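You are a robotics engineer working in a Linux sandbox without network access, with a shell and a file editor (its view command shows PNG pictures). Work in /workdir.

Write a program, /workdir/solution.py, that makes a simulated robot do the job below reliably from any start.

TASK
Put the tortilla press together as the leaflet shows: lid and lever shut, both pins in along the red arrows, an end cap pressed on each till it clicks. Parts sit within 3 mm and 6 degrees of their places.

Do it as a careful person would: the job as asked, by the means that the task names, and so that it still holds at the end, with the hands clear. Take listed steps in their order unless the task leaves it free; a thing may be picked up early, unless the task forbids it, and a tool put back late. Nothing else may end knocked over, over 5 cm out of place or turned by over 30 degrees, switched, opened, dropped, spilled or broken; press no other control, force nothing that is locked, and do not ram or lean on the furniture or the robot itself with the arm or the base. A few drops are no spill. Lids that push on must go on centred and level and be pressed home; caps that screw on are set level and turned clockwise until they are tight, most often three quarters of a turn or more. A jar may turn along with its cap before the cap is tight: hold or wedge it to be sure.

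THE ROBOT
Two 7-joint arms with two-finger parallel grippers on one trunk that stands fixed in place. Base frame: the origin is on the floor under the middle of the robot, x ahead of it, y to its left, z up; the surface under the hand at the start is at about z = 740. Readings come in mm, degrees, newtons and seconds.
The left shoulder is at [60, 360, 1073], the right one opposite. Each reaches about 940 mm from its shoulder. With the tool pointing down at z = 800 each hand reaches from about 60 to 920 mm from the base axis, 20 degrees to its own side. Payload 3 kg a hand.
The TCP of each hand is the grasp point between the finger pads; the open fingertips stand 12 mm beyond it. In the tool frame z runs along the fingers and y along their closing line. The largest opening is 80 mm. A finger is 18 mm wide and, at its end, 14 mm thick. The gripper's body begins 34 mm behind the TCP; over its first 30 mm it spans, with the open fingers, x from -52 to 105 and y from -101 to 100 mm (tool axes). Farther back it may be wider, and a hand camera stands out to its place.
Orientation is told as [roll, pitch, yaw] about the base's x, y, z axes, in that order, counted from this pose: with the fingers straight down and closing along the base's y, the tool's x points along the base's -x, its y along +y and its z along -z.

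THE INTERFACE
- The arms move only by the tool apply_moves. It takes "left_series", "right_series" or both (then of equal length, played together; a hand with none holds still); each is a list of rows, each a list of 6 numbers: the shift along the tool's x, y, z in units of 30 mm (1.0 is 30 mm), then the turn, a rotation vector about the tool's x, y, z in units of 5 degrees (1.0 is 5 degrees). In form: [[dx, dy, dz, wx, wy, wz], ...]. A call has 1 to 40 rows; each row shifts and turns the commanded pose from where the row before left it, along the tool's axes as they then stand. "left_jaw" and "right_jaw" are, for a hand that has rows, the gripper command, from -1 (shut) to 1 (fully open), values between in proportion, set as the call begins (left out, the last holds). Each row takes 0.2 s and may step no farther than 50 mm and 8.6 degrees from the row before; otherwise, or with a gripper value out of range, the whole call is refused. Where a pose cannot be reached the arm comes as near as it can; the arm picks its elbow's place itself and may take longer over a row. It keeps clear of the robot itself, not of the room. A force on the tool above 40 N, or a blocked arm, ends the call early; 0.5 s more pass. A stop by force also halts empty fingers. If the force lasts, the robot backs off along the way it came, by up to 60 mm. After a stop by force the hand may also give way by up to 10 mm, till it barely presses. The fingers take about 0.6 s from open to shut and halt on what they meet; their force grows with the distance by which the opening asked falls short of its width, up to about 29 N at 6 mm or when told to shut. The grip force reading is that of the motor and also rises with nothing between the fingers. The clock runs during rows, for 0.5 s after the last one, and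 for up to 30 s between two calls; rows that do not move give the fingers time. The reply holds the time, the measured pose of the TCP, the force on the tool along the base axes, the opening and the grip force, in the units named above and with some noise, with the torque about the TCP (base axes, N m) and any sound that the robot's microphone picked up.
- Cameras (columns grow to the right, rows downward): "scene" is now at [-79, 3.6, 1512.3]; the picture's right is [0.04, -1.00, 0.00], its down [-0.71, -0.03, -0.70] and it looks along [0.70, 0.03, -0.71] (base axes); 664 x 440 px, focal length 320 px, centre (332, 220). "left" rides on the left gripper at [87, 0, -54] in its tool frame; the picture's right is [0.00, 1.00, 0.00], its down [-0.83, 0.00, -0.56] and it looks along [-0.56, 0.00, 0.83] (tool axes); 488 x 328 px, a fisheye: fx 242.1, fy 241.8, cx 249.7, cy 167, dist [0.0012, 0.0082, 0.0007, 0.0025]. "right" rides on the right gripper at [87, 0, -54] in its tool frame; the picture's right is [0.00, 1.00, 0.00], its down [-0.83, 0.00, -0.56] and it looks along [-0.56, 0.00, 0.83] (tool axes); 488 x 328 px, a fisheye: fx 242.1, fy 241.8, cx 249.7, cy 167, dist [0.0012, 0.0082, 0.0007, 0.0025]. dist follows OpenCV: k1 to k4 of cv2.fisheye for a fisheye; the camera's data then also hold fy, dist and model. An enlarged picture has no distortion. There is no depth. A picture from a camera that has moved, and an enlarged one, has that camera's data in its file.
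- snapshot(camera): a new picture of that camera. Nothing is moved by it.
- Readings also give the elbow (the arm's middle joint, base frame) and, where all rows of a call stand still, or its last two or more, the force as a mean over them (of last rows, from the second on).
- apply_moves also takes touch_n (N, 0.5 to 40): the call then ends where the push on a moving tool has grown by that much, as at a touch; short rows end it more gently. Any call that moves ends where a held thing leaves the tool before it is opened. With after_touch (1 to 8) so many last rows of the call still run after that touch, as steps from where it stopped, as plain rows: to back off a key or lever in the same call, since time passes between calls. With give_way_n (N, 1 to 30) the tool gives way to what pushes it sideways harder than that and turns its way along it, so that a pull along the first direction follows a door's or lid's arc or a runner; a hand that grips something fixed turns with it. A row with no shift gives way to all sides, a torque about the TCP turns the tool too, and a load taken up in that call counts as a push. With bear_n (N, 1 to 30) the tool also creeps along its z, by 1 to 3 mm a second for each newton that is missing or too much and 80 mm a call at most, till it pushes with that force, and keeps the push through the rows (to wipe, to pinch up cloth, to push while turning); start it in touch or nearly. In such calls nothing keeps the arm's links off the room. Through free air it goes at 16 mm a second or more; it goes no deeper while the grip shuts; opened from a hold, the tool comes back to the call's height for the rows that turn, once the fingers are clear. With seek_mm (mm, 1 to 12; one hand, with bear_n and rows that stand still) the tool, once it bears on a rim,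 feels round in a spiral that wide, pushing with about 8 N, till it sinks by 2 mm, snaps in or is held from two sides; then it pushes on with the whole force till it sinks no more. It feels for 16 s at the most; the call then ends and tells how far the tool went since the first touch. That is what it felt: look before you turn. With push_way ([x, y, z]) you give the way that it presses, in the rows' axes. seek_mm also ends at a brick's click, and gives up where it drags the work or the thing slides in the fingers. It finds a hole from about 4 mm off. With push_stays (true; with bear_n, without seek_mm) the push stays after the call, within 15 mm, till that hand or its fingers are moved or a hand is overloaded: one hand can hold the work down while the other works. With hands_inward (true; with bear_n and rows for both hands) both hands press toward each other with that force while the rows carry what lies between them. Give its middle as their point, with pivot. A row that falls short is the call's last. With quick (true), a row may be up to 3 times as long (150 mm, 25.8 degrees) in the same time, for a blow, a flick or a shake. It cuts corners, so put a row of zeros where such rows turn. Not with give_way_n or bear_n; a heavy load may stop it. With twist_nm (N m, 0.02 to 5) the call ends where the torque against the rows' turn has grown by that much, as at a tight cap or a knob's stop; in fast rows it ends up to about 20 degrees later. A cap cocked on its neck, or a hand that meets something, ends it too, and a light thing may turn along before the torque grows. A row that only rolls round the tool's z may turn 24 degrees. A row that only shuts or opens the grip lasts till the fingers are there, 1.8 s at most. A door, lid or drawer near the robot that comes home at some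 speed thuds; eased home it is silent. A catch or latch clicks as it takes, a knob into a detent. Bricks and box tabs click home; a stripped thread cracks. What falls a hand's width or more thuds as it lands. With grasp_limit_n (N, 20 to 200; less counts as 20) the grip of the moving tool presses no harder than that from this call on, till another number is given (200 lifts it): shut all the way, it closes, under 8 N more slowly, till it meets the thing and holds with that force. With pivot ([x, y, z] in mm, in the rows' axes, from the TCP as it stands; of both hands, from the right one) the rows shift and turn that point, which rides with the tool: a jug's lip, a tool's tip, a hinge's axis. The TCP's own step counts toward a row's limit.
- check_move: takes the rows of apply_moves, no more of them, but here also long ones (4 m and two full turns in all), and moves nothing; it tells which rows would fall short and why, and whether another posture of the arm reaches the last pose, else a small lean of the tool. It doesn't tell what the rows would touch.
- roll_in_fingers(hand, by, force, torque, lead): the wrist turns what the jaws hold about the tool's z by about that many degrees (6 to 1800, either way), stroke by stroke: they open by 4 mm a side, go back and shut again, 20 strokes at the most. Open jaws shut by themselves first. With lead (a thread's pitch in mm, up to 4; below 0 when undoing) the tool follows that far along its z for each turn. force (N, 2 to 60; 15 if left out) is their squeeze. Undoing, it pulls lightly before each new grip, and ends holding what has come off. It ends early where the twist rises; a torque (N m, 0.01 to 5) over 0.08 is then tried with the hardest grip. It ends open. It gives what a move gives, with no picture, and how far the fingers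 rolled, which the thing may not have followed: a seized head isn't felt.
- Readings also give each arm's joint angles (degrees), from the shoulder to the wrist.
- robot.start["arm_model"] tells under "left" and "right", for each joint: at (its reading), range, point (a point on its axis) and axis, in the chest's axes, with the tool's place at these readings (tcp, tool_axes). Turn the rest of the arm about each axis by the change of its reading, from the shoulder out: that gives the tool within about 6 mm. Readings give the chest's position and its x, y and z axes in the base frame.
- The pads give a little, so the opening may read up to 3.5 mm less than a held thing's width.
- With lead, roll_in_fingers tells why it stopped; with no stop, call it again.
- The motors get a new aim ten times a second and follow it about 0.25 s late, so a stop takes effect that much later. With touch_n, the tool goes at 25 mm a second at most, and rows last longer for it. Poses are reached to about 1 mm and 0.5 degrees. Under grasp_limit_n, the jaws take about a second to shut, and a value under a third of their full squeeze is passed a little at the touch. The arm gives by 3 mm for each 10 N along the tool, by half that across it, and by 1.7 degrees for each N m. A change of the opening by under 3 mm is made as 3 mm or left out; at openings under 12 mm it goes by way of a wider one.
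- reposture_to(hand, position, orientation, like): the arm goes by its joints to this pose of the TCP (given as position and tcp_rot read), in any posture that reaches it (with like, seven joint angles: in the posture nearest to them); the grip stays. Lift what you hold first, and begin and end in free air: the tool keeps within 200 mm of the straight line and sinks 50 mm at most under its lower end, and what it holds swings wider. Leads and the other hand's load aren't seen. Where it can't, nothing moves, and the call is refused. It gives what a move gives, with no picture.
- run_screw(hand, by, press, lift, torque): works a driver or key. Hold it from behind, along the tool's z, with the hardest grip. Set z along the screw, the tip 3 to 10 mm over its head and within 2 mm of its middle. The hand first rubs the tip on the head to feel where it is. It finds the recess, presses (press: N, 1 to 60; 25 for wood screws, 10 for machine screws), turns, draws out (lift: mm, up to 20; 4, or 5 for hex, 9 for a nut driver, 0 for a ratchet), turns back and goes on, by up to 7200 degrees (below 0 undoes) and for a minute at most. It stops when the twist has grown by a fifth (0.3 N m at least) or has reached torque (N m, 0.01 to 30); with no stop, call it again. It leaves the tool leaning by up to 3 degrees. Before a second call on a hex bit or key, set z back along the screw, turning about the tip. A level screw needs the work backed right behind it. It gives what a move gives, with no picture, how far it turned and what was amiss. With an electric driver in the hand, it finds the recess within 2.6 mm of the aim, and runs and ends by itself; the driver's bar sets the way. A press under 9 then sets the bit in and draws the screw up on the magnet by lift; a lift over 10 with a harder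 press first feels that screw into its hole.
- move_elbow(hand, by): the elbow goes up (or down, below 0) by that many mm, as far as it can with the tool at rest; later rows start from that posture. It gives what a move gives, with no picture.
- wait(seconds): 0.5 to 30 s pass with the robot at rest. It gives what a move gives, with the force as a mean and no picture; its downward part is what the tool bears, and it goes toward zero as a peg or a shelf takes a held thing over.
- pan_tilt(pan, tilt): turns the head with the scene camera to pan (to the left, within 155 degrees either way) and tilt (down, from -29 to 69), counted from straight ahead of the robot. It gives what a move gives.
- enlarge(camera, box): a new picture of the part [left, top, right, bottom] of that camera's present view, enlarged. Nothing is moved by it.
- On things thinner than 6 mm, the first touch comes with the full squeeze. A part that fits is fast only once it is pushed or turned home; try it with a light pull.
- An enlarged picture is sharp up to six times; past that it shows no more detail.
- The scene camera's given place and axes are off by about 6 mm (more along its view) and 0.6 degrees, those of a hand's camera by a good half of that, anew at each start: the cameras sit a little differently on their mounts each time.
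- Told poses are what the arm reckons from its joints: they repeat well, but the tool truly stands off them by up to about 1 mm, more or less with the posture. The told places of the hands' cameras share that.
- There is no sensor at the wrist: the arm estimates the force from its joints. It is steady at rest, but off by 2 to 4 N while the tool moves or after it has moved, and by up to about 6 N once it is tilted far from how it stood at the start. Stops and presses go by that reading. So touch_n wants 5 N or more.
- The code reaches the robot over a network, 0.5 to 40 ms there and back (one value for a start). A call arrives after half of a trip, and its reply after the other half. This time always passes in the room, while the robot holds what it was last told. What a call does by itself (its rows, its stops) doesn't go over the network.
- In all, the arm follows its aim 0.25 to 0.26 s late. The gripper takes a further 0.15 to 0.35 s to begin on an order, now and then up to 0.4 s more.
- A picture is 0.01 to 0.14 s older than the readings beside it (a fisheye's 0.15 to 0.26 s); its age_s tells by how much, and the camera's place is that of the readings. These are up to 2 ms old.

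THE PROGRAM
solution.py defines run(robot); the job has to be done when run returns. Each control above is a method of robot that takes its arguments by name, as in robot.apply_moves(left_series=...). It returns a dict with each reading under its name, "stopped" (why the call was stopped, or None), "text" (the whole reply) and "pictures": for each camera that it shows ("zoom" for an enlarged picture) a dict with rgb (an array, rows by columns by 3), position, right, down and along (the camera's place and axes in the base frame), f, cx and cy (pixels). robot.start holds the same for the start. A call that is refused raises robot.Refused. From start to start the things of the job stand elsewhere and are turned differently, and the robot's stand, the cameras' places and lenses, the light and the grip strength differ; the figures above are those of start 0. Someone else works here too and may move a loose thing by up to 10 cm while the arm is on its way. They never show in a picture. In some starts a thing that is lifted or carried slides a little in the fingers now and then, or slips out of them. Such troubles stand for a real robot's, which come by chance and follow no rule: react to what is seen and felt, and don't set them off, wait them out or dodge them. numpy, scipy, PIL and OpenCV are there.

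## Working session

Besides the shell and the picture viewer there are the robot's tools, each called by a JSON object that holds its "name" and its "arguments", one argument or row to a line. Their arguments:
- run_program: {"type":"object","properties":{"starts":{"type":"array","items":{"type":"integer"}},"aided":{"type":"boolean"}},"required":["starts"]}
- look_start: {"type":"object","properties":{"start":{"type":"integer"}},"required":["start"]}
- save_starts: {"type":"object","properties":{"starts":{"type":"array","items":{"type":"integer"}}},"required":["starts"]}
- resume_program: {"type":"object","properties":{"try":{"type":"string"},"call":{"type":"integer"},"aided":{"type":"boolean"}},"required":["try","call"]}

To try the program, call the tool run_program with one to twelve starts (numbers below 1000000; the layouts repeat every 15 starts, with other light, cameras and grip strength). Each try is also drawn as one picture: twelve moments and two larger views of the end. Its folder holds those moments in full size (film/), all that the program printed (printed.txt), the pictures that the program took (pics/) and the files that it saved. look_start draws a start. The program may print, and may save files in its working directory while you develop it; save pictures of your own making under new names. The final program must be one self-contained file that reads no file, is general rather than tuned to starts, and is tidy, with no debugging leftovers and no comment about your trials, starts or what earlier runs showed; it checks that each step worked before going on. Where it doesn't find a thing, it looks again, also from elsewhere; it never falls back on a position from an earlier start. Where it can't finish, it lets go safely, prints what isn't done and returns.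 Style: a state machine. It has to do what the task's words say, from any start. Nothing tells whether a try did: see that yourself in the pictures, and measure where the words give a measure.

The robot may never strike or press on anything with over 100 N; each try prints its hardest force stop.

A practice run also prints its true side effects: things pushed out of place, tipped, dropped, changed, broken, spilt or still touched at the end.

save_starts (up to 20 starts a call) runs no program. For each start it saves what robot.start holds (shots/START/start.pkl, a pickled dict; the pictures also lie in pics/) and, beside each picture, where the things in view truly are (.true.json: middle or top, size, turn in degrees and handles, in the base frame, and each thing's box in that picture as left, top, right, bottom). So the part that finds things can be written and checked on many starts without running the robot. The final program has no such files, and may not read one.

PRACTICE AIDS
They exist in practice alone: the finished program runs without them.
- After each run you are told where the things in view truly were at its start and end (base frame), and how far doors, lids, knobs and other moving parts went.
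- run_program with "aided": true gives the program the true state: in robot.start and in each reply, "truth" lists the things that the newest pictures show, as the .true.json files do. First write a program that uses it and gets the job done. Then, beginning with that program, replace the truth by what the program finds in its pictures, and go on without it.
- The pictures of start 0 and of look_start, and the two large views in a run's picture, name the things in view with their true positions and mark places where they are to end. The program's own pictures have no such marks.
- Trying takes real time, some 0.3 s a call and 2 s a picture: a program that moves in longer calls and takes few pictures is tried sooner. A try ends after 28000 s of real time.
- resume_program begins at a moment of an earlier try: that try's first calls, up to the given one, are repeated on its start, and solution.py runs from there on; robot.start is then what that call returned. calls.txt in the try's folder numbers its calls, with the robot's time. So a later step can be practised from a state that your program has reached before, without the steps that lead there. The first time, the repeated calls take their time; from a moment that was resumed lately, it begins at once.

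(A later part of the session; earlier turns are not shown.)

```bash
cd /workdir && cat src/00_head.py src/10_geom.py src/40_world.py
```

```text
"""Puts the tortilla press together in the leaflet's order: lid, pin, end cap, then lever, pin, end cap.

Things are found by fitting models of their outlines to the pictures. The base is slid to where both hands reach
its hinges; each part is then taken, lined up by the hand's camera, fitted by touch, and looked at in its seat.
The state machine is the class Job. Lengths are in mm, angles in degrees and forces in newtons.
"""
import contextlib
import copy
import functools
import heapq
import itertools
import math

import cv2
import numpy as np
from scipy.spatial import ConvexHull
from scipy.spatial.transform import Rotation

# ---------------------------------------------------------------- geometry

EX, EY, EZ = np.eye(3)
DOWN = np.diag([-1.0, 1.0, -1.0])       # tool axes with the fingers straight down


def unit(v):
    v = np.asarray(v, float)
    return v / np.maximum(np.linalg.norm(v, axis=-1, keepdims=True), 1e-12)


def norm(v):
    return float(np.linalg.norm(v))


def wrap(angle):
    return (angle + 180.0) % 360.0 - 180.0


def turn(vector):
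    """Rotation matrix of a rotation vector in degrees."""
    return cv2.Rodrigues(np.radians(np.asarray(vector, float)))[0]


def turn_vector(R):
    return np.degrees(Rotation.from_matrix(R).as_rotvec())


def rx(angle):
    return turn(EX * angle)


def ry(angle):
    return turn(EY * angle)


def rz(angle):
    return turn(EZ * angle)


def angle_between(a, b):
    return math.degrees(math.acos(np.clip(unit(a) @ unit(b), -1, 1)))


def heading(v):
    return math.degrees(math.atan2(v[1], v[0]))


class Pose:
    """A rigid transform; `a @ b` chains two, `a(points)` maps points."""

    def __init__(self, p=(0, 0, 0), R=None):
        self.p = np.array(p, float)
        self.R = np.eye(3) if R is None else np.array(R, float)

    def __matmul__(self, other):
        return Pose(self.R @ other.p + self.p, self.R @ other.R)

    def __call__(self, points):
        return np.asarray(points, float) @ self.R.T + self.p

    @property
    def inv(self):
        return Pose(-self.R.T @ self.p, self.R.T)

    @property
    def yaw(self):
        return heading(self.R[:, 1]) - 90.0

    def shifted(self, by):
        return Pose(self.p + by, self.R)

    def gap(self, other):
        """Distance (mm) and angle (degrees) to another pose."""
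        return norm(other.p - self.p), norm(turn_vector(self.R.T @ other.R))

    def toward(self, other, part):
        return Pose(self.p + part * (other.p - self.p), self.R @ turn(part * turn_vector(self.R.T @ other.R)))


def frame_along(z, x_hint=EX):
    """Axes with the given z, and x as near to the hint as can be."""
    z = unit(z)
    if abs(z @ unit(x_hint)) > 0.99:
        x_hint = EY if abs(z[1]) < 0.7 else EZ
    y = unit(np.cross(z, x_hint))
    return np.column_stack([np.cross(y, z), y, z])


# ---------------------------------------------------------------- the things and where they are

TABLE_Z = 740.0


class Grip:
    """The tool in a thing's axes: closing along x, its camera toward `way` * y, its fingers pitched toward +y.

    With a `side` the same grip is turned about the thing's y; the thing is then laid down with that side up.
    """

    def __init__(self, y, z, way, width, opening, pitch=0, side=0, frame=Pose(), laid=Pose()):
        self.pose = rolled(Pose(), side) @ frame @ Pose([0, y, z], rx(pitch) @ frame_along(-EZ, way * EY))
        self.laid = rolled(laid, -side)
        self.width, self.opening = width, opening


def rolled(pose, roll):
    return pose @ Pose(R=ry(roll))


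def stands(pose):
    return abs(pose.R[2, 1]) > 0.7


def on_table(pose):
    return Pose([*pose.p[:2], TABLE_Z], rz(pose.yaw))


def both_ways(*angles):
    return (0, *(side * angle for angle in angles for side in (1, -1)))


PITCHES = both_ways(10, 20, 30)
SIDES = (0, 90, 180, 270)
HANDLE = Pose(HANDLE_START, frame_along(np.cross(EX, HANDLE_WAY)))


def spine_grips(places, ways=(1, -1)):
    return [Grip(y, 27, way, 14, 40, pitch) for pitch in PITCHES for way in ways for y in places]


def bar_grips(places, ways=(-1, 1), sides=(0,), pitches=PITCHES):
    return [Grip(y, 7, way, 14, 28, pitch, side) for pitch in pitches for way in ways for y in places for side in sides]


def handle_grips():
    return [Grip(y, z, way, 16, 26, pitch, 0, rolled(HANDLE, roll + side), rolled(Pose(), -side))
            for z in (4, 8) for roll in both_ways(15, 30, 34) for pitch in both_ways(15) for way in (1, -1)
            for y in (20, 40, 60) for side in SIDES]


def toppling_grips():
    """On a cap that stands on its end; it is put down so far tilted that it falls on its side."""
    return [Grip(-8.5, 4.6, -1, 17, 32, 55, side, laid=Pose(3 * EZ, rx(-30))) for side in range(0, 360, 30)]


def ear_grips(hole):
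    return [Grip(hole[1], hole[2] + 5, way, 48, 80, pitch) for pitch in PITCHES for way in (1, -1)]


def centring_grips(aside):
    """On the lever and the lid's spine at once."""
    return [Grip(0, 55, way, 14, 34, pitch, frame=Pose(aside * EX)) for pitch in PITCHES for way in (1, -1)]


class Kind:
    """What is known beforehand about a sort of thing: how it is searched for, and how it is gripped."""

    def __init__(self, name, shape, cell, yaws, lie=Pose(), twins=(), slack=(6, 6, 0.2, 0.03, 0.03, 5), enough=0.45,
                 sure=0.0, leans=(), nudges=(), grips=(), spare_grips=(), rolls=(0,), rises=(0,)):
        self.name, self.shape, self.cell, self.yaws = name, shape, cell, yaws
        self.small = shape.radius < 50      # a pin or a cap
        self.lie = lie                      # its pose at yaw 0 when it rests on a level face
        self.twins = [Pose(), *twins]       # turns that leave it looking much the same
        self.nudges = nudges                # and small moves that do
        self.slack = np.array(slack, float)
        self.enough, self.sure = enough, sure       # scores from which a find counts, and from which it ends the search
        self.leans = leans                  # turns at which a long part may rest on other things
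        self.grips = grips                  # by which it is fitted with the camera on the hinge, best first
        self.spare_grips = spare_grips      # by which it is only brought within reach
        self.rolls = rolls                  # turns about its y by which a grip may differ
        self.rises = rises                  # and mm by which it may be higher

    def poses(self, height, lie=None):
        lie = lie or self.lie
        return [Pose(lie.p + height * EZ, rz(yaw) @ lie.R) for yaw in self.yaws]

    def leaning_poses(self, headings, heights):
        """Its poses at all leans, with the lowest corner at those heights over the table."""
        return [Pose((TABLE_Z + height - (self.shape.corners @ lean[2]).min()) * EZ, rz(yaw) @ lean)
                for lean in self.leans for yaw in headings for height in heights]


def yaws(step, low=0, high=360):
    return np.arange(low, high, step)


HALF_TURN = Pose(R=rz(180))
ON_PIN_REST, ON_CAP_REST = Pose(30 * EZ), Pose(29 * EZ)

TABLE_KIND = Kind("table", TABLE, 8, yaws(1, -1, 2), slack=(20, 20, 0.1, 0.01, 0.01, 0.5), enough=0.15)
LEAFLET_KIND = Kind("leaflet", LEAFLET, 6, yaws(3, -45, 46), slack=(10, 10, 0.2, 0.03, 0.03, 3), enough=0.2)
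BASE_KIND = Kind("base", BASE, 4, yaws(5), twins=[HALF_TURN], enough=0.35)
ROUGH_BASE_KIND = Kind("base", BASE, 4, yaws(5), twins=[HALF_TURN], slack=(8, 8, 8, 0.6, 0.6, 5), enough=0.4)
LID_KIND = Kind("lid", LID, 4, yaws(6), twins=[HALF_TURN], slack=(6, 6, 1.5, 1, 1, 5), sure=0.72,
                leans=[rx(pitch) @ ry(roll) for pitch, roll in itertools.product(both_ways(7, 14, 21), repeat=2)],
                grips=spine_grips([40, 25, 55], [1]), spare_grips=spine_grips([12, -45, 70]))
LEVER_KIND = Kind("lever", LEVER, 3, yaws(4), Pose(14 * EZ), [rolled(Pose(), side) for side in SIDES[1:]],
                  slack=(6, 6, 6, 4, 4, 4), sure=0.66, nudges=[Pose(by * EY) for by in (-10, -5, 5, 10)],
                  leans=[rx(pitch) @ ry(side) for pitch in both_ways(4, 8, 12, 16, 20) for side in SIDES],
                  grips=bar_grips([55, 45, 65, 35], [-1]),
                  spare_grips=bar_grips([85, 55, 115, 25], sides=SIDES) + handle_grips(),
                  rolls=both_ways(5, 10), rises=(0, 2, 4))
PIN_KIND = Kind("pin", PIN, 1.5, yaws(6), Pose(9 * EZ, rx(-5)), [Pose(61 * EY, rz(180))], slack=(3, 3, 1.5, 2, 0.1, 6),
                enough=0.54, sure=0.66, nudges=[Pose(4 * EY), Pose(-4 * EY), Pose(R=rz(4)), Pose(R=rz(-4))],
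                leans=[rx(pitch) for pitch in (-5, 3, -13, 11, -21)], grips=[Grip(0, 3, -1, 17, 36)],
                spare_grips=[Grip(y, z, way, width, width + 9, pitch) for pitch in PITCHES for way in (-1, 1)
                             for y, z, width in ((0, 3, 17), (22, 6, 8), (45, 7, 8))],
                rolls=both_ways(5, 10, 15, 20, 25), rises=(0, 1, 2.8, 4))
CAP_KIND = Kind("cap", CAP, 1.5, yaws(15, 90, 270), Pose(9 * EZ), [Pose(R=rx(-90))], slack=(3, 3, 1.5, 2, 0.1, 15),
                grips=[Grip(-7.5, 10, 1, 17, 30, 35), Grip(-5, 10, -1, 17, 30, 25)],
                spare_grips=[Grip(0, 7, way, 17, 32, pitch) for pitch in PITCHES for way in (-1, 1)] + toppling_grips(),
                rolls=both_ways(5, 10, 15), rises=(0, 1, 2))
PIN_REST_KIND = Kind("pin rest", PIN_REST, 3, yaws(5, 0, 180), twins=[HALF_TURN], enough=0.35)
CAP_REST_KIND = Kind("cap rest", CAP_REST, 3, yaws(5, 0, 180), enough=0.35)
LEVER_REST_KIND = Kind("lever rest", LEVER_REST, 3, yaws(4, 0, 180), twins=[HALF_TURN], enough=0.35)


class Step:
    """A part, its seat on the base, and the way out of that seat to where the part is free."""

    def __init__(self, name, kind, seat, out, sides, hole):
        self.name, self.kind, self.seat, self.out, self.sides, self.hole = name, kind, seat, out, sides, hole
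        self.small = kind.small
        self.rolls = kind.rolls if self.small else (0,)

    def offsets(self, seen):
        """How far a part at that pose in the base's axes is out and aside (mm) and turned (degrees), at the hinge."""
        point = self.seat.p if self.small else self.hole
        off = seen(self.seat.inv(point)) - point
        out = off @ unit(self.out)
        angle = angle_between(seen.R[:, 1], self.seat.R[:, 1]) if self.small else self.seat.gap(seen)[1]
        return out, norm(off - out * unit(self.out)), angle


def hinge_steps(name, kind, seat, sides, hole):
    return [Step(name, kind, seat, 28 * EZ, sides, hole),
            Step("pin of the " + name, PIN_KIND, Pose(hole + 30 * EX, rz(90)), 68 * EX, ["right"], hole),
            Step("cap of the " + name, CAP_KIND, Pose(hole - 32.5 * EX, rz(-90)), -19 * EX, ["left"], hole)]


STEPS = (hinge_steps("lid", LID_KIND, Pose(PLATE_TOP * EZ), ["left", "right"], LOW_BORE)
         + hinge_steps("lever", LEVER_KIND, Pose(TALL_BORE), ["right", "left"], TALL_BORE))
BACKING = Grip(-19.3, 6, -1, 0, 0, 25)      # shut fingertips against the head of a pin
PRESSING = Grip(-22.3, 5, 1, 0, 0, 35)      # and against the end of a cap


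@functools.lru_cache(maxsize=None)
def press_shape(done):
    """The base with the parts of that many steps on it."""
    return press_shape(done - 1).joined(STEPS[done - 1].kind.shape, STEPS[done - 1].seat) if done else BASE


class Thing:
    def __init__(self, kind, pose=None):
        self.kind, self.name, self.shape = kind, kind.name, kind.shape
        self.pose = pose        # None while it is not found, or in a hand

    @property
    def body(self):
        return self.shape, self.pose

    @property
    def middle(self):
        return self.pose(self.shape.middle)


def clearance(shape, pose, bodies, limit=30.0):
    """The least distance, up to `limit`, between a shape at a pose and some (shape, pose) pairs."""
    least = limit
    middle, inverse = pose(shape.middle), pose.inv
    for other, where in bodies:
        if norm(where(other.middle) - middle) < shape.radius + other.radius + least:
            points = (inverse @ where)(other.skin[0])
            near = ((points > shape.low - least) & (points < shape.high + least)).all(1)
            if near.any():
                least = min(least, shape.distances(points[near]).min())
    return least


class World:
    def __init__(self):
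        self.table, self.leaflet, self.base = Thing(TABLE_KIND), Thing(LEAFLET_KIND), Thing(BASE_KIND)
        self.pin_rest, self.cap_rest = Thing(PIN_REST_KIND), Thing(CAP_REST_KIND)
        self.rests = [Thing(LEVER_REST_KIND), self.pin_rest, self.cap_rest]
        self.loose = [Thing(step.kind) for step in STEPS]       # the parts that are not on the press yet

    @property
    def done(self):
        return len(STEPS) - len(self.loose)

    @property
    def things(self):
        return sorted([self.base, self.leaflet, *self.loose, *self.rests],
                      key=lambda thing: (thing.kind.small, thing in self.rests))

    def parts(self, kind, base=None):
        """The loose parts of a kind that have been found, the nearest to the base first."""
        found = [thing for thing in self.loose if thing.kind is kind and thing.pose]
        return sorted(found, key=lambda thing: norm(thing.middle - (base or self.base.pose).p))

    def used_up(self, index, base):
        """The loose parts that are taken for the steps up to that one."""
        kinds = [step.kind for step in STEPS[self.done:index + 1]]
        return [thing for kind in set(kinds) for thing in self.parts(kind, base)[:kinds.count(kind)]]

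    def bodies(self, *left_out):
        return [thing.body for thing in self.things if thing.pose and thing not in left_out]

    def seated(self):
        return [(step.kind.shape, self.base.pose @ step.seat) for step in STEPS[:self.done]]

    def count_in(self, thing):
        """Makes a part that is seated a piece of the press."""
        self.loose.remove(thing)
        self.base.shape = press_shape(self.done)

    def count_out(self):
        """Takes the last step back, so that it is checked again; gives its part."""
        step = STEPS[self.done - 1]
        self.loose.append(Thing(step.kind, self.base.pose @ step.seat))
        self.base.shape = press_shape(self.done)
        return self.loose[-1]

    def inside(self, points):
        """How far some points stay inside the table's front and side edges."""
        x, y, _ = self.table.pose.inv(np.atleast_2d(points)).T
        return min(x.min(), 600 - np.abs(y).max())

    def haunts(self, thing):
        """Where a thing may be, the likeliest first: pairs of its poses there and some areas as (middle, reach)."""
        kind = thing.kind
        if thing is self.table:
            return self.nearby(thing, 30) if thing.pose else [(kind.poses(TABLE_Z), [(np.array([570, 100]), (170, 300))])]
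        corner = self.table.pose.p[:2]
        if thing is self.leaflet:
            return [(kind.poses(TABLE_Z), [(corner + [480, 0], (250, 500))])]
        top = [(corner + [290, y], (290, 200)) for y in (-400, 0, 400)]
        haunts = [(kind.poses(TABLE_Z), top)]
        for rest, sort, lie in ((self.pin_rest, PIN_KIND, ON_PIN_REST), (self.cap_rest, CAP_KIND, ON_CAP_REST)):
            if kind is sort and rest.pose:
                haunts.insert(0, (kind.poses(TABLE_Z, lie), [(rest.middle, 55)]))
        if self.base.pose and thing in self.loose:
            haunts.append((kind.poses(TABLE_Z + PLATE_TOP) + kind.poses(TABLE_Z + 48), [(self.base.middle, 130)]))
        if kind.leans and not kind.small:
            haunts.append((kind.leaning_poses(yaws(6), (0, 28)), top))
        return haunts

    def nearby(self, thing, reach):
        """The haunts of a thing that has been seen, but only roughly."""
        kind, pose = thing.kind, thing.pose
        turns = np.array(both_ways(*(kind.yaws[1:7] - kind.yaws[0])))
        axes = rz(pose.yaw) if kind is CAP_KIND else pose.R
        haunts = [([Pose(pose.p, rz(yaw) @ axes) for yaw in turns], [(pose.p, reach)])]
        if kind.leans:
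            haunts.append((kind.leaning_poses(pose.yaw + turns, range(0, 49, 6)), [(pose.p, 2 * reach)]))
        return haunts

    def rate(self, thing, pose, views, others, reaches=(6, 4, 2.5, 1.5, 1), slack=None, expected=None):
        """Fits a thing from that pose on; the guess gets a score, 0 where the thing cannot be there."""
        kind = thing.kind
        height = pose.p[2] - kind.lie.p[2] - TABLE_Z
        if slack is None and kind.small and abs(height) < 3 and not stands(pose):
            pose, slack = pose.shifted(-height * EZ), kind.slack * [1, 1, 0.1, 1, 1, 1]     # it lies on the table
        guess = Guess(thing.shape, pose, kind.slack if slack is None else slack, expected=expected)
        fit(views, [guess], others, reaches=reaches)
        whole = thing.shape.outline(guess.pose.inv(views[0].pose.p))[2].sum() * thing.shape.spacing
        guess.score = guess.support * min(1.0, guess.shown / (0.3 * whole))
        return guess

    def refine(self, thing, pose, views, others):
        """The best fit of a thing from that pose on and from some beside it."""
        return max((self.rate(thing, pose @ nudge, views, others, (4, 2.5, 1.5, 1))
                    for nudge in (Pose(), *thing.kind.nudges)), key=lambda guess: guess.score)

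    def sighting(self, thing, views, lies, areas, left_out, doubts):
        """The best fit of a thing in one haunt, if it is good enough."""
        kind, others, heights = thing.kind, self.bodies(thing, *left_out), [lie.p[2] for lie in lies]
        under = self.rests * (thing not in self.rests) + [self.base] * bool(max(heights) > TABLE_Z + 25)
        known = self.bodies(thing, *left_out, *under)
        searched = views if np.ptp(heights) else views[:1]
        hits = sorted((hit for area in areas for hit in search(searched, thing.shape, lies, *area, kind.cell, known)),
                      key=lambda hit: -hit[0])
        rated = []
        for (alike, pose), twin in itertools.product(hits[:4], kind.twins):
            if alike > 0.7 * hits[0][0]:
                guess = self.rate(thing, pose @ twin, views, others, (1.5 * kind.cell + 2,) * len(views) + (4, 2.5, 1.5))
                guess = self.refine(thing, guess.pose, views, others) if len(views) > 1 else guess
                if thing in self.loose:
                    guess.score *= views[0].colour_fit(thing.shape, guess.pose, others, 0.5)
                guess.score -= sum(0.15 if guess.pose.gap(place)[0] < 15 else 0.05 for sort, place in doubts if sort is kind)
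                rated.append((alike + guess.score - 0.05 * stands(guess.pose), guess))
        return next((guess for _, guess in sorted(rated, key=lambda pair: -pair[0])
                     if guess.score > kind.enough and self.may_be(thing, guess.pose, left_out)), None)

    def find(self, thing, views, haunts, left_out=(), doubts=()):
        """Searches for a thing till it is sure of it, and tells whether it was found.

        `doubts` lists the (kind, pose) of earlier finds that a closer look did not bear out.
        """
        best = None
        for lies, areas in haunts:
            guess = self.sighting(thing, views, lies, areas, left_out, doubts)
            elsewhere = guess and best and guess.pose.gap(best.pose)[0] > 70        # and so less likely
            if guess and (best is None or guess.score > best.score + 0.07 * elsewhere):
                best = guess
            if best and best.score > thing.kind.sure:
                break
        if best:
            thing.pose = best.pose
        return best is not None

    def may_be(self, thing, pose, left_out):
        """Whether a thing at that pose would be on the table, and not deep in it or in another thing."""
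        if thing is self.table:
            return True
        corners = pose(thing.shape.corners)
        in_plates = (-rest.shape.distances(rest.pose.inv(corners))[:, 0].min() for rest in self.rests if rest.pose)
        if thing.kind.small and max(in_plates, default=0) > 3:
            return False
        depth = -clearance(thing.shape, pose, self.bodies(thing, *left_out, *self.rests))
        if thing in self.loose:
            depth = max(depth, TABLE_Z - corners[:, 2].min())
        return self.inside(pose(thing.shape.middle)) > 0 and depth < (5 if thing.kind.small else 9)
```

```bash
cd /workdir && cat src/50_arm.py src/60_plan.py
```

```text
# ---------------------------------------------------------------- the arms

class Trouble(Exception):
    """A step did not go as it should."""


MOUNT = Pose([86.6, 0, -53.7], frame_along([-0.5616, 0, 0.8274], EY))       # a hand's camera in tool axes
FISHEYE_F, FISHEYE_CENTRE, FISHEYE_SIZE = 242.0, np.array([249.7, 167.0]), np.array([488, 328])
STILL = [[0.0] * 6]
PALM_ROOM = 3.0         # mm that the body of a hand stays farther from things than its fingers


def rows_through(poses):
    return [np.r_[a.inv(b.p) / 30, turn_vector(a.R.T @ b.R) / 5].tolist() for a, b in zip(poses, poses[1:])]


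def room(tool, opening, bodies, limit=30.0):
    """How far a hand at that pose is from the bodies and the table, up to `limit`."""
    least = limit
    for shape, extra in ((PALM, PALM_ROOM), (fingers_shape(round(opening)), 0.0)):
        least = min(least, tool(shape.corners)[:, 2].min() - TABLE_Z - extra)
        least = clearance(shape, tool, bodies, least + extra) - extra
    return least


class Load:
    """A thing in a hand."""

    def __init__(self, thing, place, grip):
        self.thing, self.grip = thing, grip
        self.place = self.first_place = place       # its pose in tool axes, now and when it was gripped
        self.lined_up = None        # the tool's pose from which the thing was last moved into the press
        self.tries = 0


class Arm:
    def __init__(self, rig, side):
        self.rig, self.side = rig, side
        self.sign = 1 if side == "left" else -1
        self.shoulder = np.array([60.0, 360.0 * self.sign, 1073.0])
        self.park = Pose([480, 510 * self.sign, 1050], DOWN)
        self.upright = np.array([19 * self.sign, -16, 0, 139, 0, 57, 19 * self.sign])       # joint angles when parked
        self.camera = Camera(3.0, 0.4)
        self.offset = np.zeros(3)       # from the told TCP to where the told camera puts it
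        self.load = None
        self.told, self.joints, self.opening, self.force = Pose(), self.upright, 80.0, np.zeros(3)

    def read(self, reply):
        if self.side + "_position" in reply:
            angles = Rotation.from_euler("xyz", reply[self.side + "_tcp_rot"], degrees=True)
            self.told = Pose(reply[self.side + "_position"], angles.as_matrix() @ DOWN)
            self.joints, self.opening = np.array(reply[self.side + "_joint angles"]), reply[self.side + "_opening"]
            self.force = np.array(reply.get(self.side + "_mean force", reply[self.side + "_contact_force"]))

    @property
    def pose(self):
        return self.told.shifted(self.offset)

    @property
    def hand(self):
        return [(PALM, self.pose), (fingers_shape(round(self.opening)), self.pose)]

    @property
    def other(self):
        return self.rig.arms["right" if self.side == "left" else "left"]

    def lean_and_twist(self, tool):
        """The tool's lean as a rotation vector, its yaw as the wrist gets there, and the middle of the wrist's range."""
        axis = tool.R[:, 2]
        lean = unit([axis[1], -axis[0], 0]) * angle_between(-EZ, axis)
        middle = heading(tool.p - 207 * axis - self.shoulder) - 45 * self.sign
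        return lean, middle + wrap(Pose(R=turn(-lean) @ tool.R).yaw - middle), middle

    def spans(self, tool, margin):
        """Whether the arm is long enough; the tool may hold many positions."""
        x, y, z = ((self.shoulder - tool.p) @ tool.R).T
        return np.hypot(np.hypot(x, y) - 88, z + 207) < 719.4 - margin

    def reaches(self, tool, margin=10.0):
        if tool.R[2, 2] > -0.5 or not self.spans(tool, margin):
            return False
        _, twist, middle = self.lean_and_twist(tool)
        return abs(twist - middle) < 155 - margin

    def line(self, start, goal, step):
        """Poses from start to goal, about `step` mm apart, that turn the wrist the way it can go."""
        (lean, twist, _), (lean_to, twist_to, _) = self.lean_and_twist(start), self.lean_and_twist(goal)
        count = math.ceil(max(norm(goal.p - start.p), 5 * math.hypot(norm(lean_to - lean), twist_to - twist), 0.01) / step)
        return [Pose(start.p + part * (goal.p - start.p),
                     turn(lean + part * (lean_to - lean)) @ rz(twist + part * (twist_to - twist)) @ DOWN)
                for part in np.arange(1, count + 1) / count]

    def play(self, rows, **options):
        """Runs rows; tells whether a touch that was asked for ended them."""
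        for first in range(0, len(rows), 38):
            reply = self.rig.call("apply_moves", **{self.side + "_series": rows[first:first + 38] + STILL * 2}, **options)
            if self.load and self.opening < 3:
                name, self.load = self.load.thing.name, None
                raise Trouble(f"the {name} slipped out of the {self.side} hand")
            if reply["stopped"] and "touch_n" not in options:
                raise Trouble(f"the {self.side} arm was stopped: {reply['stopped']}")
            if reply["stopped"]:
                return True
        return False

    def follow(self, poses, **options):
        touched = self.play(rows_through([self.pose, *poses]), **options)
        distance, angle = self.pose.gap(poses[-1])
        if not touched and (distance > 15 or angle > 6):
            raise Trouble(f"the {self.side} arm fell short by {distance:.0f} mm and {angle:.0f} degrees")
        return touched

    def move(self, goal, step=15, **options):
        return self.follow(self.line(self.pose, goal, step), **options)

    def feel(self, goal, force=8):
        """Goes slowly, and tells whether it touched something on the way."""
        return self.move(goal, 4, touch_n=force)

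    def settle(self, goal):
        for _ in range(4):
            distance, angle = self.pose.gap(goal)
            if distance < 0.25 and angle < 0.2:
                break
            self.move(goal, 6)

    def shift_rows(self, by, step):
        """Rows that shift the commanded pose, which under a load is not the measured one."""
        count = max(1, math.ceil(norm(by) / step))
        return [np.r_[by @ self.pose.R / (30 * count), 0, 0, 0].tolist()] * count

    def shift(self, by, step=10, **options):
        return self.play(self.shift_rows(by, step), **options)

    def jaws(self, opening):
        if opening == 0 or abs(opening - self.opening) > 2:
            self.play(STILL * 4, **{self.side + "_jaw": min(opening / 40 - 1, 1.0)})

    def free(self, tool, bodies, limit):
        """The clearance of the hand and its load at that pose, up to `limit`."""
        least = room(tool, self.opening, bodies, limit)
        if self.load:
            shape, pose = self.load.thing.shape, tool @ self.load.place
            least = clearance(shape, pose, bodies, min(least, pose(shape.corners)[:, 2].min() - TABLE_Z))
        return least

    def routes(self, goal):
        """Ways to a goal that keep clear of what is known, the lowest first."""
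        bodies = self.rig.world.bodies() + self.other.hand
        start, margin = self.pose, 18.0 if self.load else 35.0
        rise, sink = (self.free(pose, bodies, margin) for pose in (start, goal))
        for inward, height in itertools.product((0, 60, 150), (0, 70, 100, 130, 170, 220, 280, 350)):
            first, last = (Pose([*pose.p[:2], max(pose.p[2], TABLE_Z + height)], pose.R) for pose in (start, goal))
            near_first, near_last = (pose.shifted(-inward * EX) for pose in (first, last))
            corners = [start, first, near_first, near_last, last, goal]
            limits = [min(rise, margin) - 3, min(rise, margin) - 3, margin, min(sink, margin) - 3, min(sink, margin) - 3]
            legs = [(self.line(a, b, 20 if self.load else 35), limit)
                    for a, b, limit in zip(corners, corners[1:], limits) if max(a.gap(b)) > 0.01]
            if all(self.reaches(pose, -8) and self.free(pose, bodies, limit + 1) >= limit
                   for leg, limit in legs for pose in leg):
                yield [leg for leg, _ in legs]

    def travel(self, goal):
        if max(self.pose.gap(goal)) < 3:
            return
        legs = next(self.routes(goal), None)
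        if legs is None:
            raise Trouble(f"there is no free way for the {self.side} arm")
        self.follow([pose for leg in legs for pose in [*leg, leg[-1]]])

    def retire(self):
        """Parks the hand, and straightens the arm if its elbow has wandered."""
        self.travel(self.park)
        if np.abs(self.joints - self.upright).max() > 35:
            with contextlib.suppress(Trouble):      # if the other arm is in the way, the next time will do
                self.rig.call("reposture_to", hand=self.side, position=self.park.p.tolist(), orientation=[0, 0, 0],
                              like=self.upright.tolist())

    def look(self, middle, radius):
        """An enlarged view of a ball in the room."""
        self.rig.call("wait", seconds=0.5)
        seen = (self.pose @ MOUNT).inv(middle)
        pixel = FISHEYE_CENTRE + FISHEYE_F * unit(seen[:2]) * math.atan2(norm(seen[:2]), seen[2])
        half = min(FISHEYE_F * math.atan2(radius, norm(seen)), FISHEYE_SIZE[1] / 2)
        pixel = np.clip(pixel, half, FISHEYE_SIZE - half)
        reply = self.rig.call("enlarge", camera=self.side, box=np.r_[pixel - half, pixel + half].tolist())
        picture = reply["pictures"]["zoom"]
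        self.offset = (told_pose(picture) @ MOUNT.inv).p - self.told.p
        return View(picture, self.camera, self.hand + self.other.hand)

    def viewpoints(self, point, distance, yaws, leans):
        """Tool poses in reach and clear of things, from which the camera looks at a point in these directions."""
        bodies = self.rig.world.bodies() + self.other.hand
        for farther, lean, yaw in itertools.product((0, 60, 130), leans, yaws):
            camera = Pose(R=rz(yaw) @ ry(lean) @ DOWN) @ MOUNT
            tool = Pose(point - (distance + farther) * camera.R[:, 2], camera.R) @ MOUNT.inv
            if self.reaches(tool, 15) and self.free(tool, bodies, 36) > 35:
                yield tool


class Rig:
    """The robot, with its readings kept up to date."""

    def __init__(self, robot, world):
        self.robot, self.world = robot, world
        self.arms = {side: Arm(self, side) for side in ("left", "right")}
        self.scene = Camera(6.0, 0.6)
        self.sounds = []
        for arm in self.arms.values():
            arm.read(robot.start)

    def call(self, control, **arguments):
        try:
            reply = getattr(self.robot, control)(**arguments)
        except self.robot.Refused as refusal:
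            raise Trouble(f"{control} was refused: {refusal}") from refusal
        for arm in self.arms.values():
            arm.read(reply)
        if reply.get("heard"):
            self.sounds.append(str(reply["heard"]))
        return reply

    def overview(self):
        """A sharp picture of the whole table, put together from enlargements of the scene camera."""
        self.call("wait", seconds=0.5)
        whole = View(self.call("snapshot", camera="scene")["pictures"]["scene"], self.scene)
        tiles = []
        for x, y in itertools.product((630, 930), (-380, 50, 480)):
            middle = np.array([[x, y, TABLE_Z]])
            half = whole.size * (whole.f * 300 / whole.pose.inv(middle)[0, 2] / whole.size[0])
            pixel = np.clip(whole.project(middle)[0], half, whole.size - half)
            reply = self.call("enlarge", camera="scene", box=np.r_[pixel - half, pixel + half].tolist())
            tiles.append(reply["pictures"]["zoom"])
        return View(stitched(tiles), self.scene, [body for arm in self.arms.values() for body in arm.hand])


# ---------------------------------------------------------------- planning

HOVER = 90.0        # mm that a hand stands back from a grip to look at it


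def backed(tool, by):
    return tool @ Pose(-by * EZ)


class Seating:
    """How an arm works at the press: its grip, the seat as rolled for it, and how far short of that it stops."""

    def __init__(self, arm, grip, seat, short, cost):
        self.arm, self.grip, self.seat, self.short, self.cost = arm, grip, seat, short, cost


class Picking:
    """How an arm takes a thing."""

    def __init__(self, arm, thing, grip, roll, rise):
        self.arm, self.thing, self.grip, self.roll, self.rise = arm, thing, grip, roll, rise

    @property
    def tool(self):
        return (rolled(self.thing.pose, self.roll) @ self.grip.pose).shifted(self.rise * EZ)


@functools.lru_cache(maxsize=None)
def approaches(index, grip):
    """The ways to a step's seat that keep a hand off the press, as (roll, short, tool poses in the base's axes)."""
    step, base, ways = STEPS[index], Pose(TABLE_Z * EZ), []
    for roll in step.rolls:
        for short in (8, 18, 28) if step.kind is PIN_KIND and grip.width else (0,):
            out = step.out if grip.width else 20 * unit(step.out)
            tools = [rolled(step.seat, roll).shifted(by) @ grip.pose for by in (short * unit(out), out)]
            if room(base @ tools[0], min(grip.opening, 32), [(press_shape(index), base)], 2) > 1:
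                ways.append((roll, short, [*tools, tools[0].toward(tools[1], 0.5)]))
                break
    return ways


class Planner:
    """Chooses arms, grips and places that are in reach and clear of things."""

    def __init__(self, world, arms):
        self.world, self.arms = world, arms
        self.blocked = []       # tool poses on the way to which a hand has met something

    def seatings(self, index, base, others, grips=None, margin=2.0):
        """The ways to work at a step's seat, roughly the best first; they cost more where they lean or are tight."""
        step = STEPS[index]
        for rank, grip in enumerate(grips or step.kind.grips):
            for (roll, short, tools), side in itertools.product(approaches(index, grip), step.sides):
                arm, tools, gap = self.arms[side], [base @ tool for tool in tools], 20.0
                if all(arm.reaches(tool, 6 + 2 * margin) for tool in tools):
                    for tool in tools:
                        gap = room(tool, grip.opening, others, gap) if gap > margin else gap
                    if gap > margin:
                        cost = abs(roll) + 100 / gap - 5 + 10 * rank / len(step.kind.grips)
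                        yield Seating(arm, grip, rolled(step.seat, roll), short, cost)

    def seating(self, *arguments):
        return min(itertools.islice(self.seatings(*arguments), 3), key=lambda seating: seating.cost, default=None)

    def pickings(self, thing, grips, arms=None, others=None, margin=8.0):
        others = self.world.bodies(thing) if others is None else others
        kind = thing.kind
        for roll, rise, grip, arm in itertools.product(kind.rolls, kind.rises, grips, arms or self.arms.values()):
            picking = Picking(arm, thing, grip, roll, rise)
            tool = picking.tool
            if (arm.reaches(tool, margin) and arm.reaches(backed(tool, HOVER), 0)
                    and not any(max(tool.gap(pose)) < 8 for pose in self.blocked)
                    and all(room(backed(tool, by), grip.opening, others, 2) > 1 for by in (0, 25))
                    and clearance(PALM, tool, [thing.body], 5) > PALM_ROOM):
                yield picking

    def present_seatings(self, part):
        """The best seating for the present step with each arm and grip that has one."""
        world, best = self.world, {}
        for seating in sorted(self.seatings(world.done, world.base.pose, world.bodies(part, world.base)),
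                              key=lambda seating: seating.cost):
            best.setdefault((seating.arm, seating.grip), seating)
        return best

    def fetching(self, part):
        """The best way to take a part so that the same hand can fit it, or None."""
        seatings = self.present_seatings(part)
        return next((way for way in self.pickings(part, part.kind.grips) if (way.arm, way.grip) in seatings), None)

    def tasks(self, first):
        """What the hands have to do at the press from a step on to the end of its hinge, as (step's index, grips)."""
        last = first // 3 * 3 + 2
        return [(last - 1, [BACKING])] + [(index, STEPS[index].kind.grips) for index in range(last, first - 1, -1)]

    def hinge_cost(self, base, first, margin):
        """How awkward those tasks are with the base at that pose; infinite if one can't be done."""
        world, cost = self.world, 0.0
        if world.inside(base(FEET)) < 4 + 1.5 * margin:
            cost = 20.0 if first < 3 else math.inf
        for index, grips in self.tasks(first):
            others = world.bodies(world.base, *world.used_up(index, base))
            seating = self.seating(index, base, others, grips, margin)
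            if seating is None:
                return math.inf
            cost += seating.cost
        return cost

    def blocks(self, base):
        """Whether the press at that pose would be in the way of taking the next parts."""
        for index in range(self.world.done, self.world.done // 3 * 3 + 3):
            kind, press = STEPS[index].kind, [(press_shape(index), base)]
            ways = [way for thing in self.world.parts(kind)
                    for way in itertools.islice(self.pickings(thing, kind.grips, others=[]), 4)]
            if ways and all(clearance(PALM, way.tool, press) < 12 for way in ways):
                return True
        return False

    def work_places(self, spacing, away):
        """Poses of the base, at least so far away, at which the present hinge can be finished, the best first."""
        world, base, poses = self.world, self.world.base, []
        grid = np.array([[x, y, base.pose.p[2]] for x in range(540, 840, spacing) for y in range(-120, 300, spacing)])
        grid = grid[np.linalg.norm(grid - base.pose.p, axis=1) >= away]
        for yaw in range(-150, -49, 10):
            spanned = [np.any([self.arms[side].spans(Pose(grid, rz(yaw)) @ tools[0], 16) for grip in grips[:10]
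                               for _, _, tools in approaches(index, grip) for side in STEPS[index].sides], axis=0)
                       for index, grips in self.tasks(world.done)]
            poses += [Pose(place, rz(yaw)) for place in grid[np.all(spanned, axis=0)]]
        others = world.bodies(base)
        queue = sorted((norm(pose.p - base.pose.p) / 15 + abs(pose.yaw + 100) / 10, k, False)
                       for k, pose in enumerate(poses))
        while queue:        # a place is rated when it first comes up, and given when it comes up again
            cost, k, rated = heapq.heappop(queue)
            pose = poses[k]
            if rated and not self.blocks(pose):
                yield pose
            elif not rated and world.inside(pose(FEET[:4])) > 25:
                gap = clearance(base.shape, pose, others, 20)
                cost += self.hinge_cost(pose, world.done, 4) + 100 / gap - 5 if gap > 7 else math.inf
                if cost < math.inf:
                    later = min(self.hinge_cost(pose, 3, 4) / 2, 10) if world.done < 3 else 0
                    heapq.heappush(queue, (cost + later, k, True))

    def tracks(self, goal, margin):
        """Ways for the base to slide to a goal without touching anything, the shortest first."""
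        world, base = self.world, self.world.base
        start, others = base.pose, world.bodies(base)
        margin = min(margin, *(clearance(base.shape, pose, others) - 1 for pose in (start, goal)))
        feet = FEET if all(world.inside(pose(FEET)) > 10 for pose in (start, goal)) else FEET[:4]
        brink = min(8, world.inside(start(feet)) - 2)
        short_turn = wrap(goal.yaw - start.yaw)
        detours = sorted(itertools.product(range(-75, 76, 25), repeat=2), key=norm)
        for detour, turning, shares in itertools.product(detours, (short_turn, short_turn - math.copysign(360, short_turn)),
                                                         ((0.5, 0.5), (0, 1), (0, 0), (1, 1))):
            if abs(turning) > 230:
                continue
            via = (start.p + goal.p) / 2 + [*detour, 0]
            corners = np.array([[*start.p, 0], *([*via, share * turning] for share in shares), [*goal.p, turning]])
            track = [Pose(place[:3], rz(place[3]) @ start.R) for a, b in zip(corners, corners[1:]) if norm(b - a) > 1
                     for place in np.linspace(a, b, math.ceil(norm((b - a) * [1, 1, 1, 3]) / 9) + 1)[1:]]
            if track and all(world.inside(pose(feet)) > brink and clearance(base.shape, pose, others) > margin
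                             for pose in track[::2]):
                yield track

    def sliding(self, away=0):
        """How to bring the base to a work place, as (picking, track), or None."""
        world, base = self.world, self.world.base
        grips = ear_grips(TALL_BORE) * (world.done < 5) + ear_grips(LOW_BORE) * (world.done < 2)
        grips += [Grip(TALL_BORE[1] + 45, 66, way, 14, 34, pitch) for pitch in PITCHES for way in (1, -1) if world.done > 4]
        pickings, others = list(self.pickings(base, grips)), world.bodies(base)
        places = ((goal, margin) for spacing, margin, count in ((18, 12, 12), (8, 5, 60))
                  for goal in itertools.islice(self.work_places(spacing, away), count))
        for goal, margin in places:
            for track, picking in itertools.product(itertools.islice(self.tracks(goal, margin), 8), pickings):
                tools = [pose @ picking.grip.pose for pose in track]
                twists = [picking.arm.lean_and_twist(tool)[1] for tool in [picking.tool, *tools]]
                if (np.abs(np.diff(twists)).max() < 90 and all(picking.arm.reaches(tool) for tool in tools)
                        and all(room(tool, 80, others, 9) > 8 for tool in tools[::-2])):
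                    return picking, track
        return None

    def handover(self, lever):
        """How one hand takes the lever and the other takes it over a quarter turn on, as (picking, pose, grip), or None."""
        pickings = list(self.pickings(lever, bar_grips([115, 55, 45], sides=SIDES[1:], pitches=both_ways(10, 20))))
        seatings = self.present_seatings(lever)
        grips = [grip for _, grip in seatings] + bar_grips([55, 115], sides=(0, 90, 270), pitches=[0])
        for grip, picking in itertools.product(grips, pickings):
            given, taken, taker = picking.grip.pose, grip.pose, picking.arm.other
            apart = taken.p[1] - given.p[1]
            if (abs(apart) < 55 or given.R[1, 0] * apart > 0 or taken.R[1, 0] * apart < 0
                    or abs(given.R[:, 1] @ taken.R[:, 1]) > 0.5 or given.R[1, 2] * apart < -5 or taken.R[1, 2] * apart > 5):
                continue
            axes = frame_along(given.R[:, 2] + taken.R[:, 2], given.R[:, 2] - taken.R[:, 2])
            held = Pose([560, 0, TABLE_Z + 190], frame_along(-EZ, -picking.arm.sign * EY) @ axes.T)
            pose = held @ Pose(-(given.p + taken.p) / 2)
            if picking.arm.reaches(pose @ given) and taker.reaches(pose @ taken):
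                return picking, pose, grip
        return None

    def places(self, part, near):
        """Free places on the table for a part, the nearest to a pose first."""
        world, lie = self.world, part.kind.lie
        others, middle = world.bodies(part), part.shape.middle
        poses = [Pose([x, y, TABLE_Z + lie.p[2]], rz(yaw) @ lie.R) @ Pose(-middle * [1, 1, 0])
                 for x in range(580, 860, 40) for y in range(-440, 520, 40) for yaw in yaws(30)]
        poses.sort(key=lambda pose: norm(pose(middle) - near(middle)) + angle_between(pose.R[:, 1], near.R[:, 1]) / 2)
        return (pose for pose in poses
                if world.inside(pose(part.shape.corners)) > 45 and clearance(part.shape, pose, others) > 20)

    def laying(self, arm, part, grip, near):
        """A pose at which a hand can lay a part down and from which it can be fetched, or None."""
        others = self.world.bodies(part)
        fitting = list(self.present_seatings(part)) if self.world.base.pose else []
        fitting = fitting or list(itertools.product(self.arms.values(), part.kind.grips))
        for pose in self.places(part, near):
            down = next(self.pickings(Thing(part.kind, pose @ grip.laid), [grip], [arm], others, 20), None)
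            if down and any(any(self.pickings(Thing(part.kind, pose), [fit_grip], [fitter], others, 20))
                            for fitter, fit_grip in fitting[:6]):
                return rolled(down.thing.pose, down.roll)
        return None

    def free_place(self, arm):
        pose = self.laying(arm, arm.load.thing, arm.load.grip, arm.pose @ arm.load.place)
        if pose is None:
            raise Trouble(f"there is no free place for the {arm.load.thing.name}")
        return pose

    def ferrying(self, part):
        """How to lay a part where it can be fetched from, as (picking, its new pose), or None."""
        for picking in itertools.islice(self.pickings(part, part.kind.spare_grips, margin=1), 4):
            pose = self.laying(picking.arm, part, picking.grip, part.pose)
            if pose:
                return picking, pose
        return None
```

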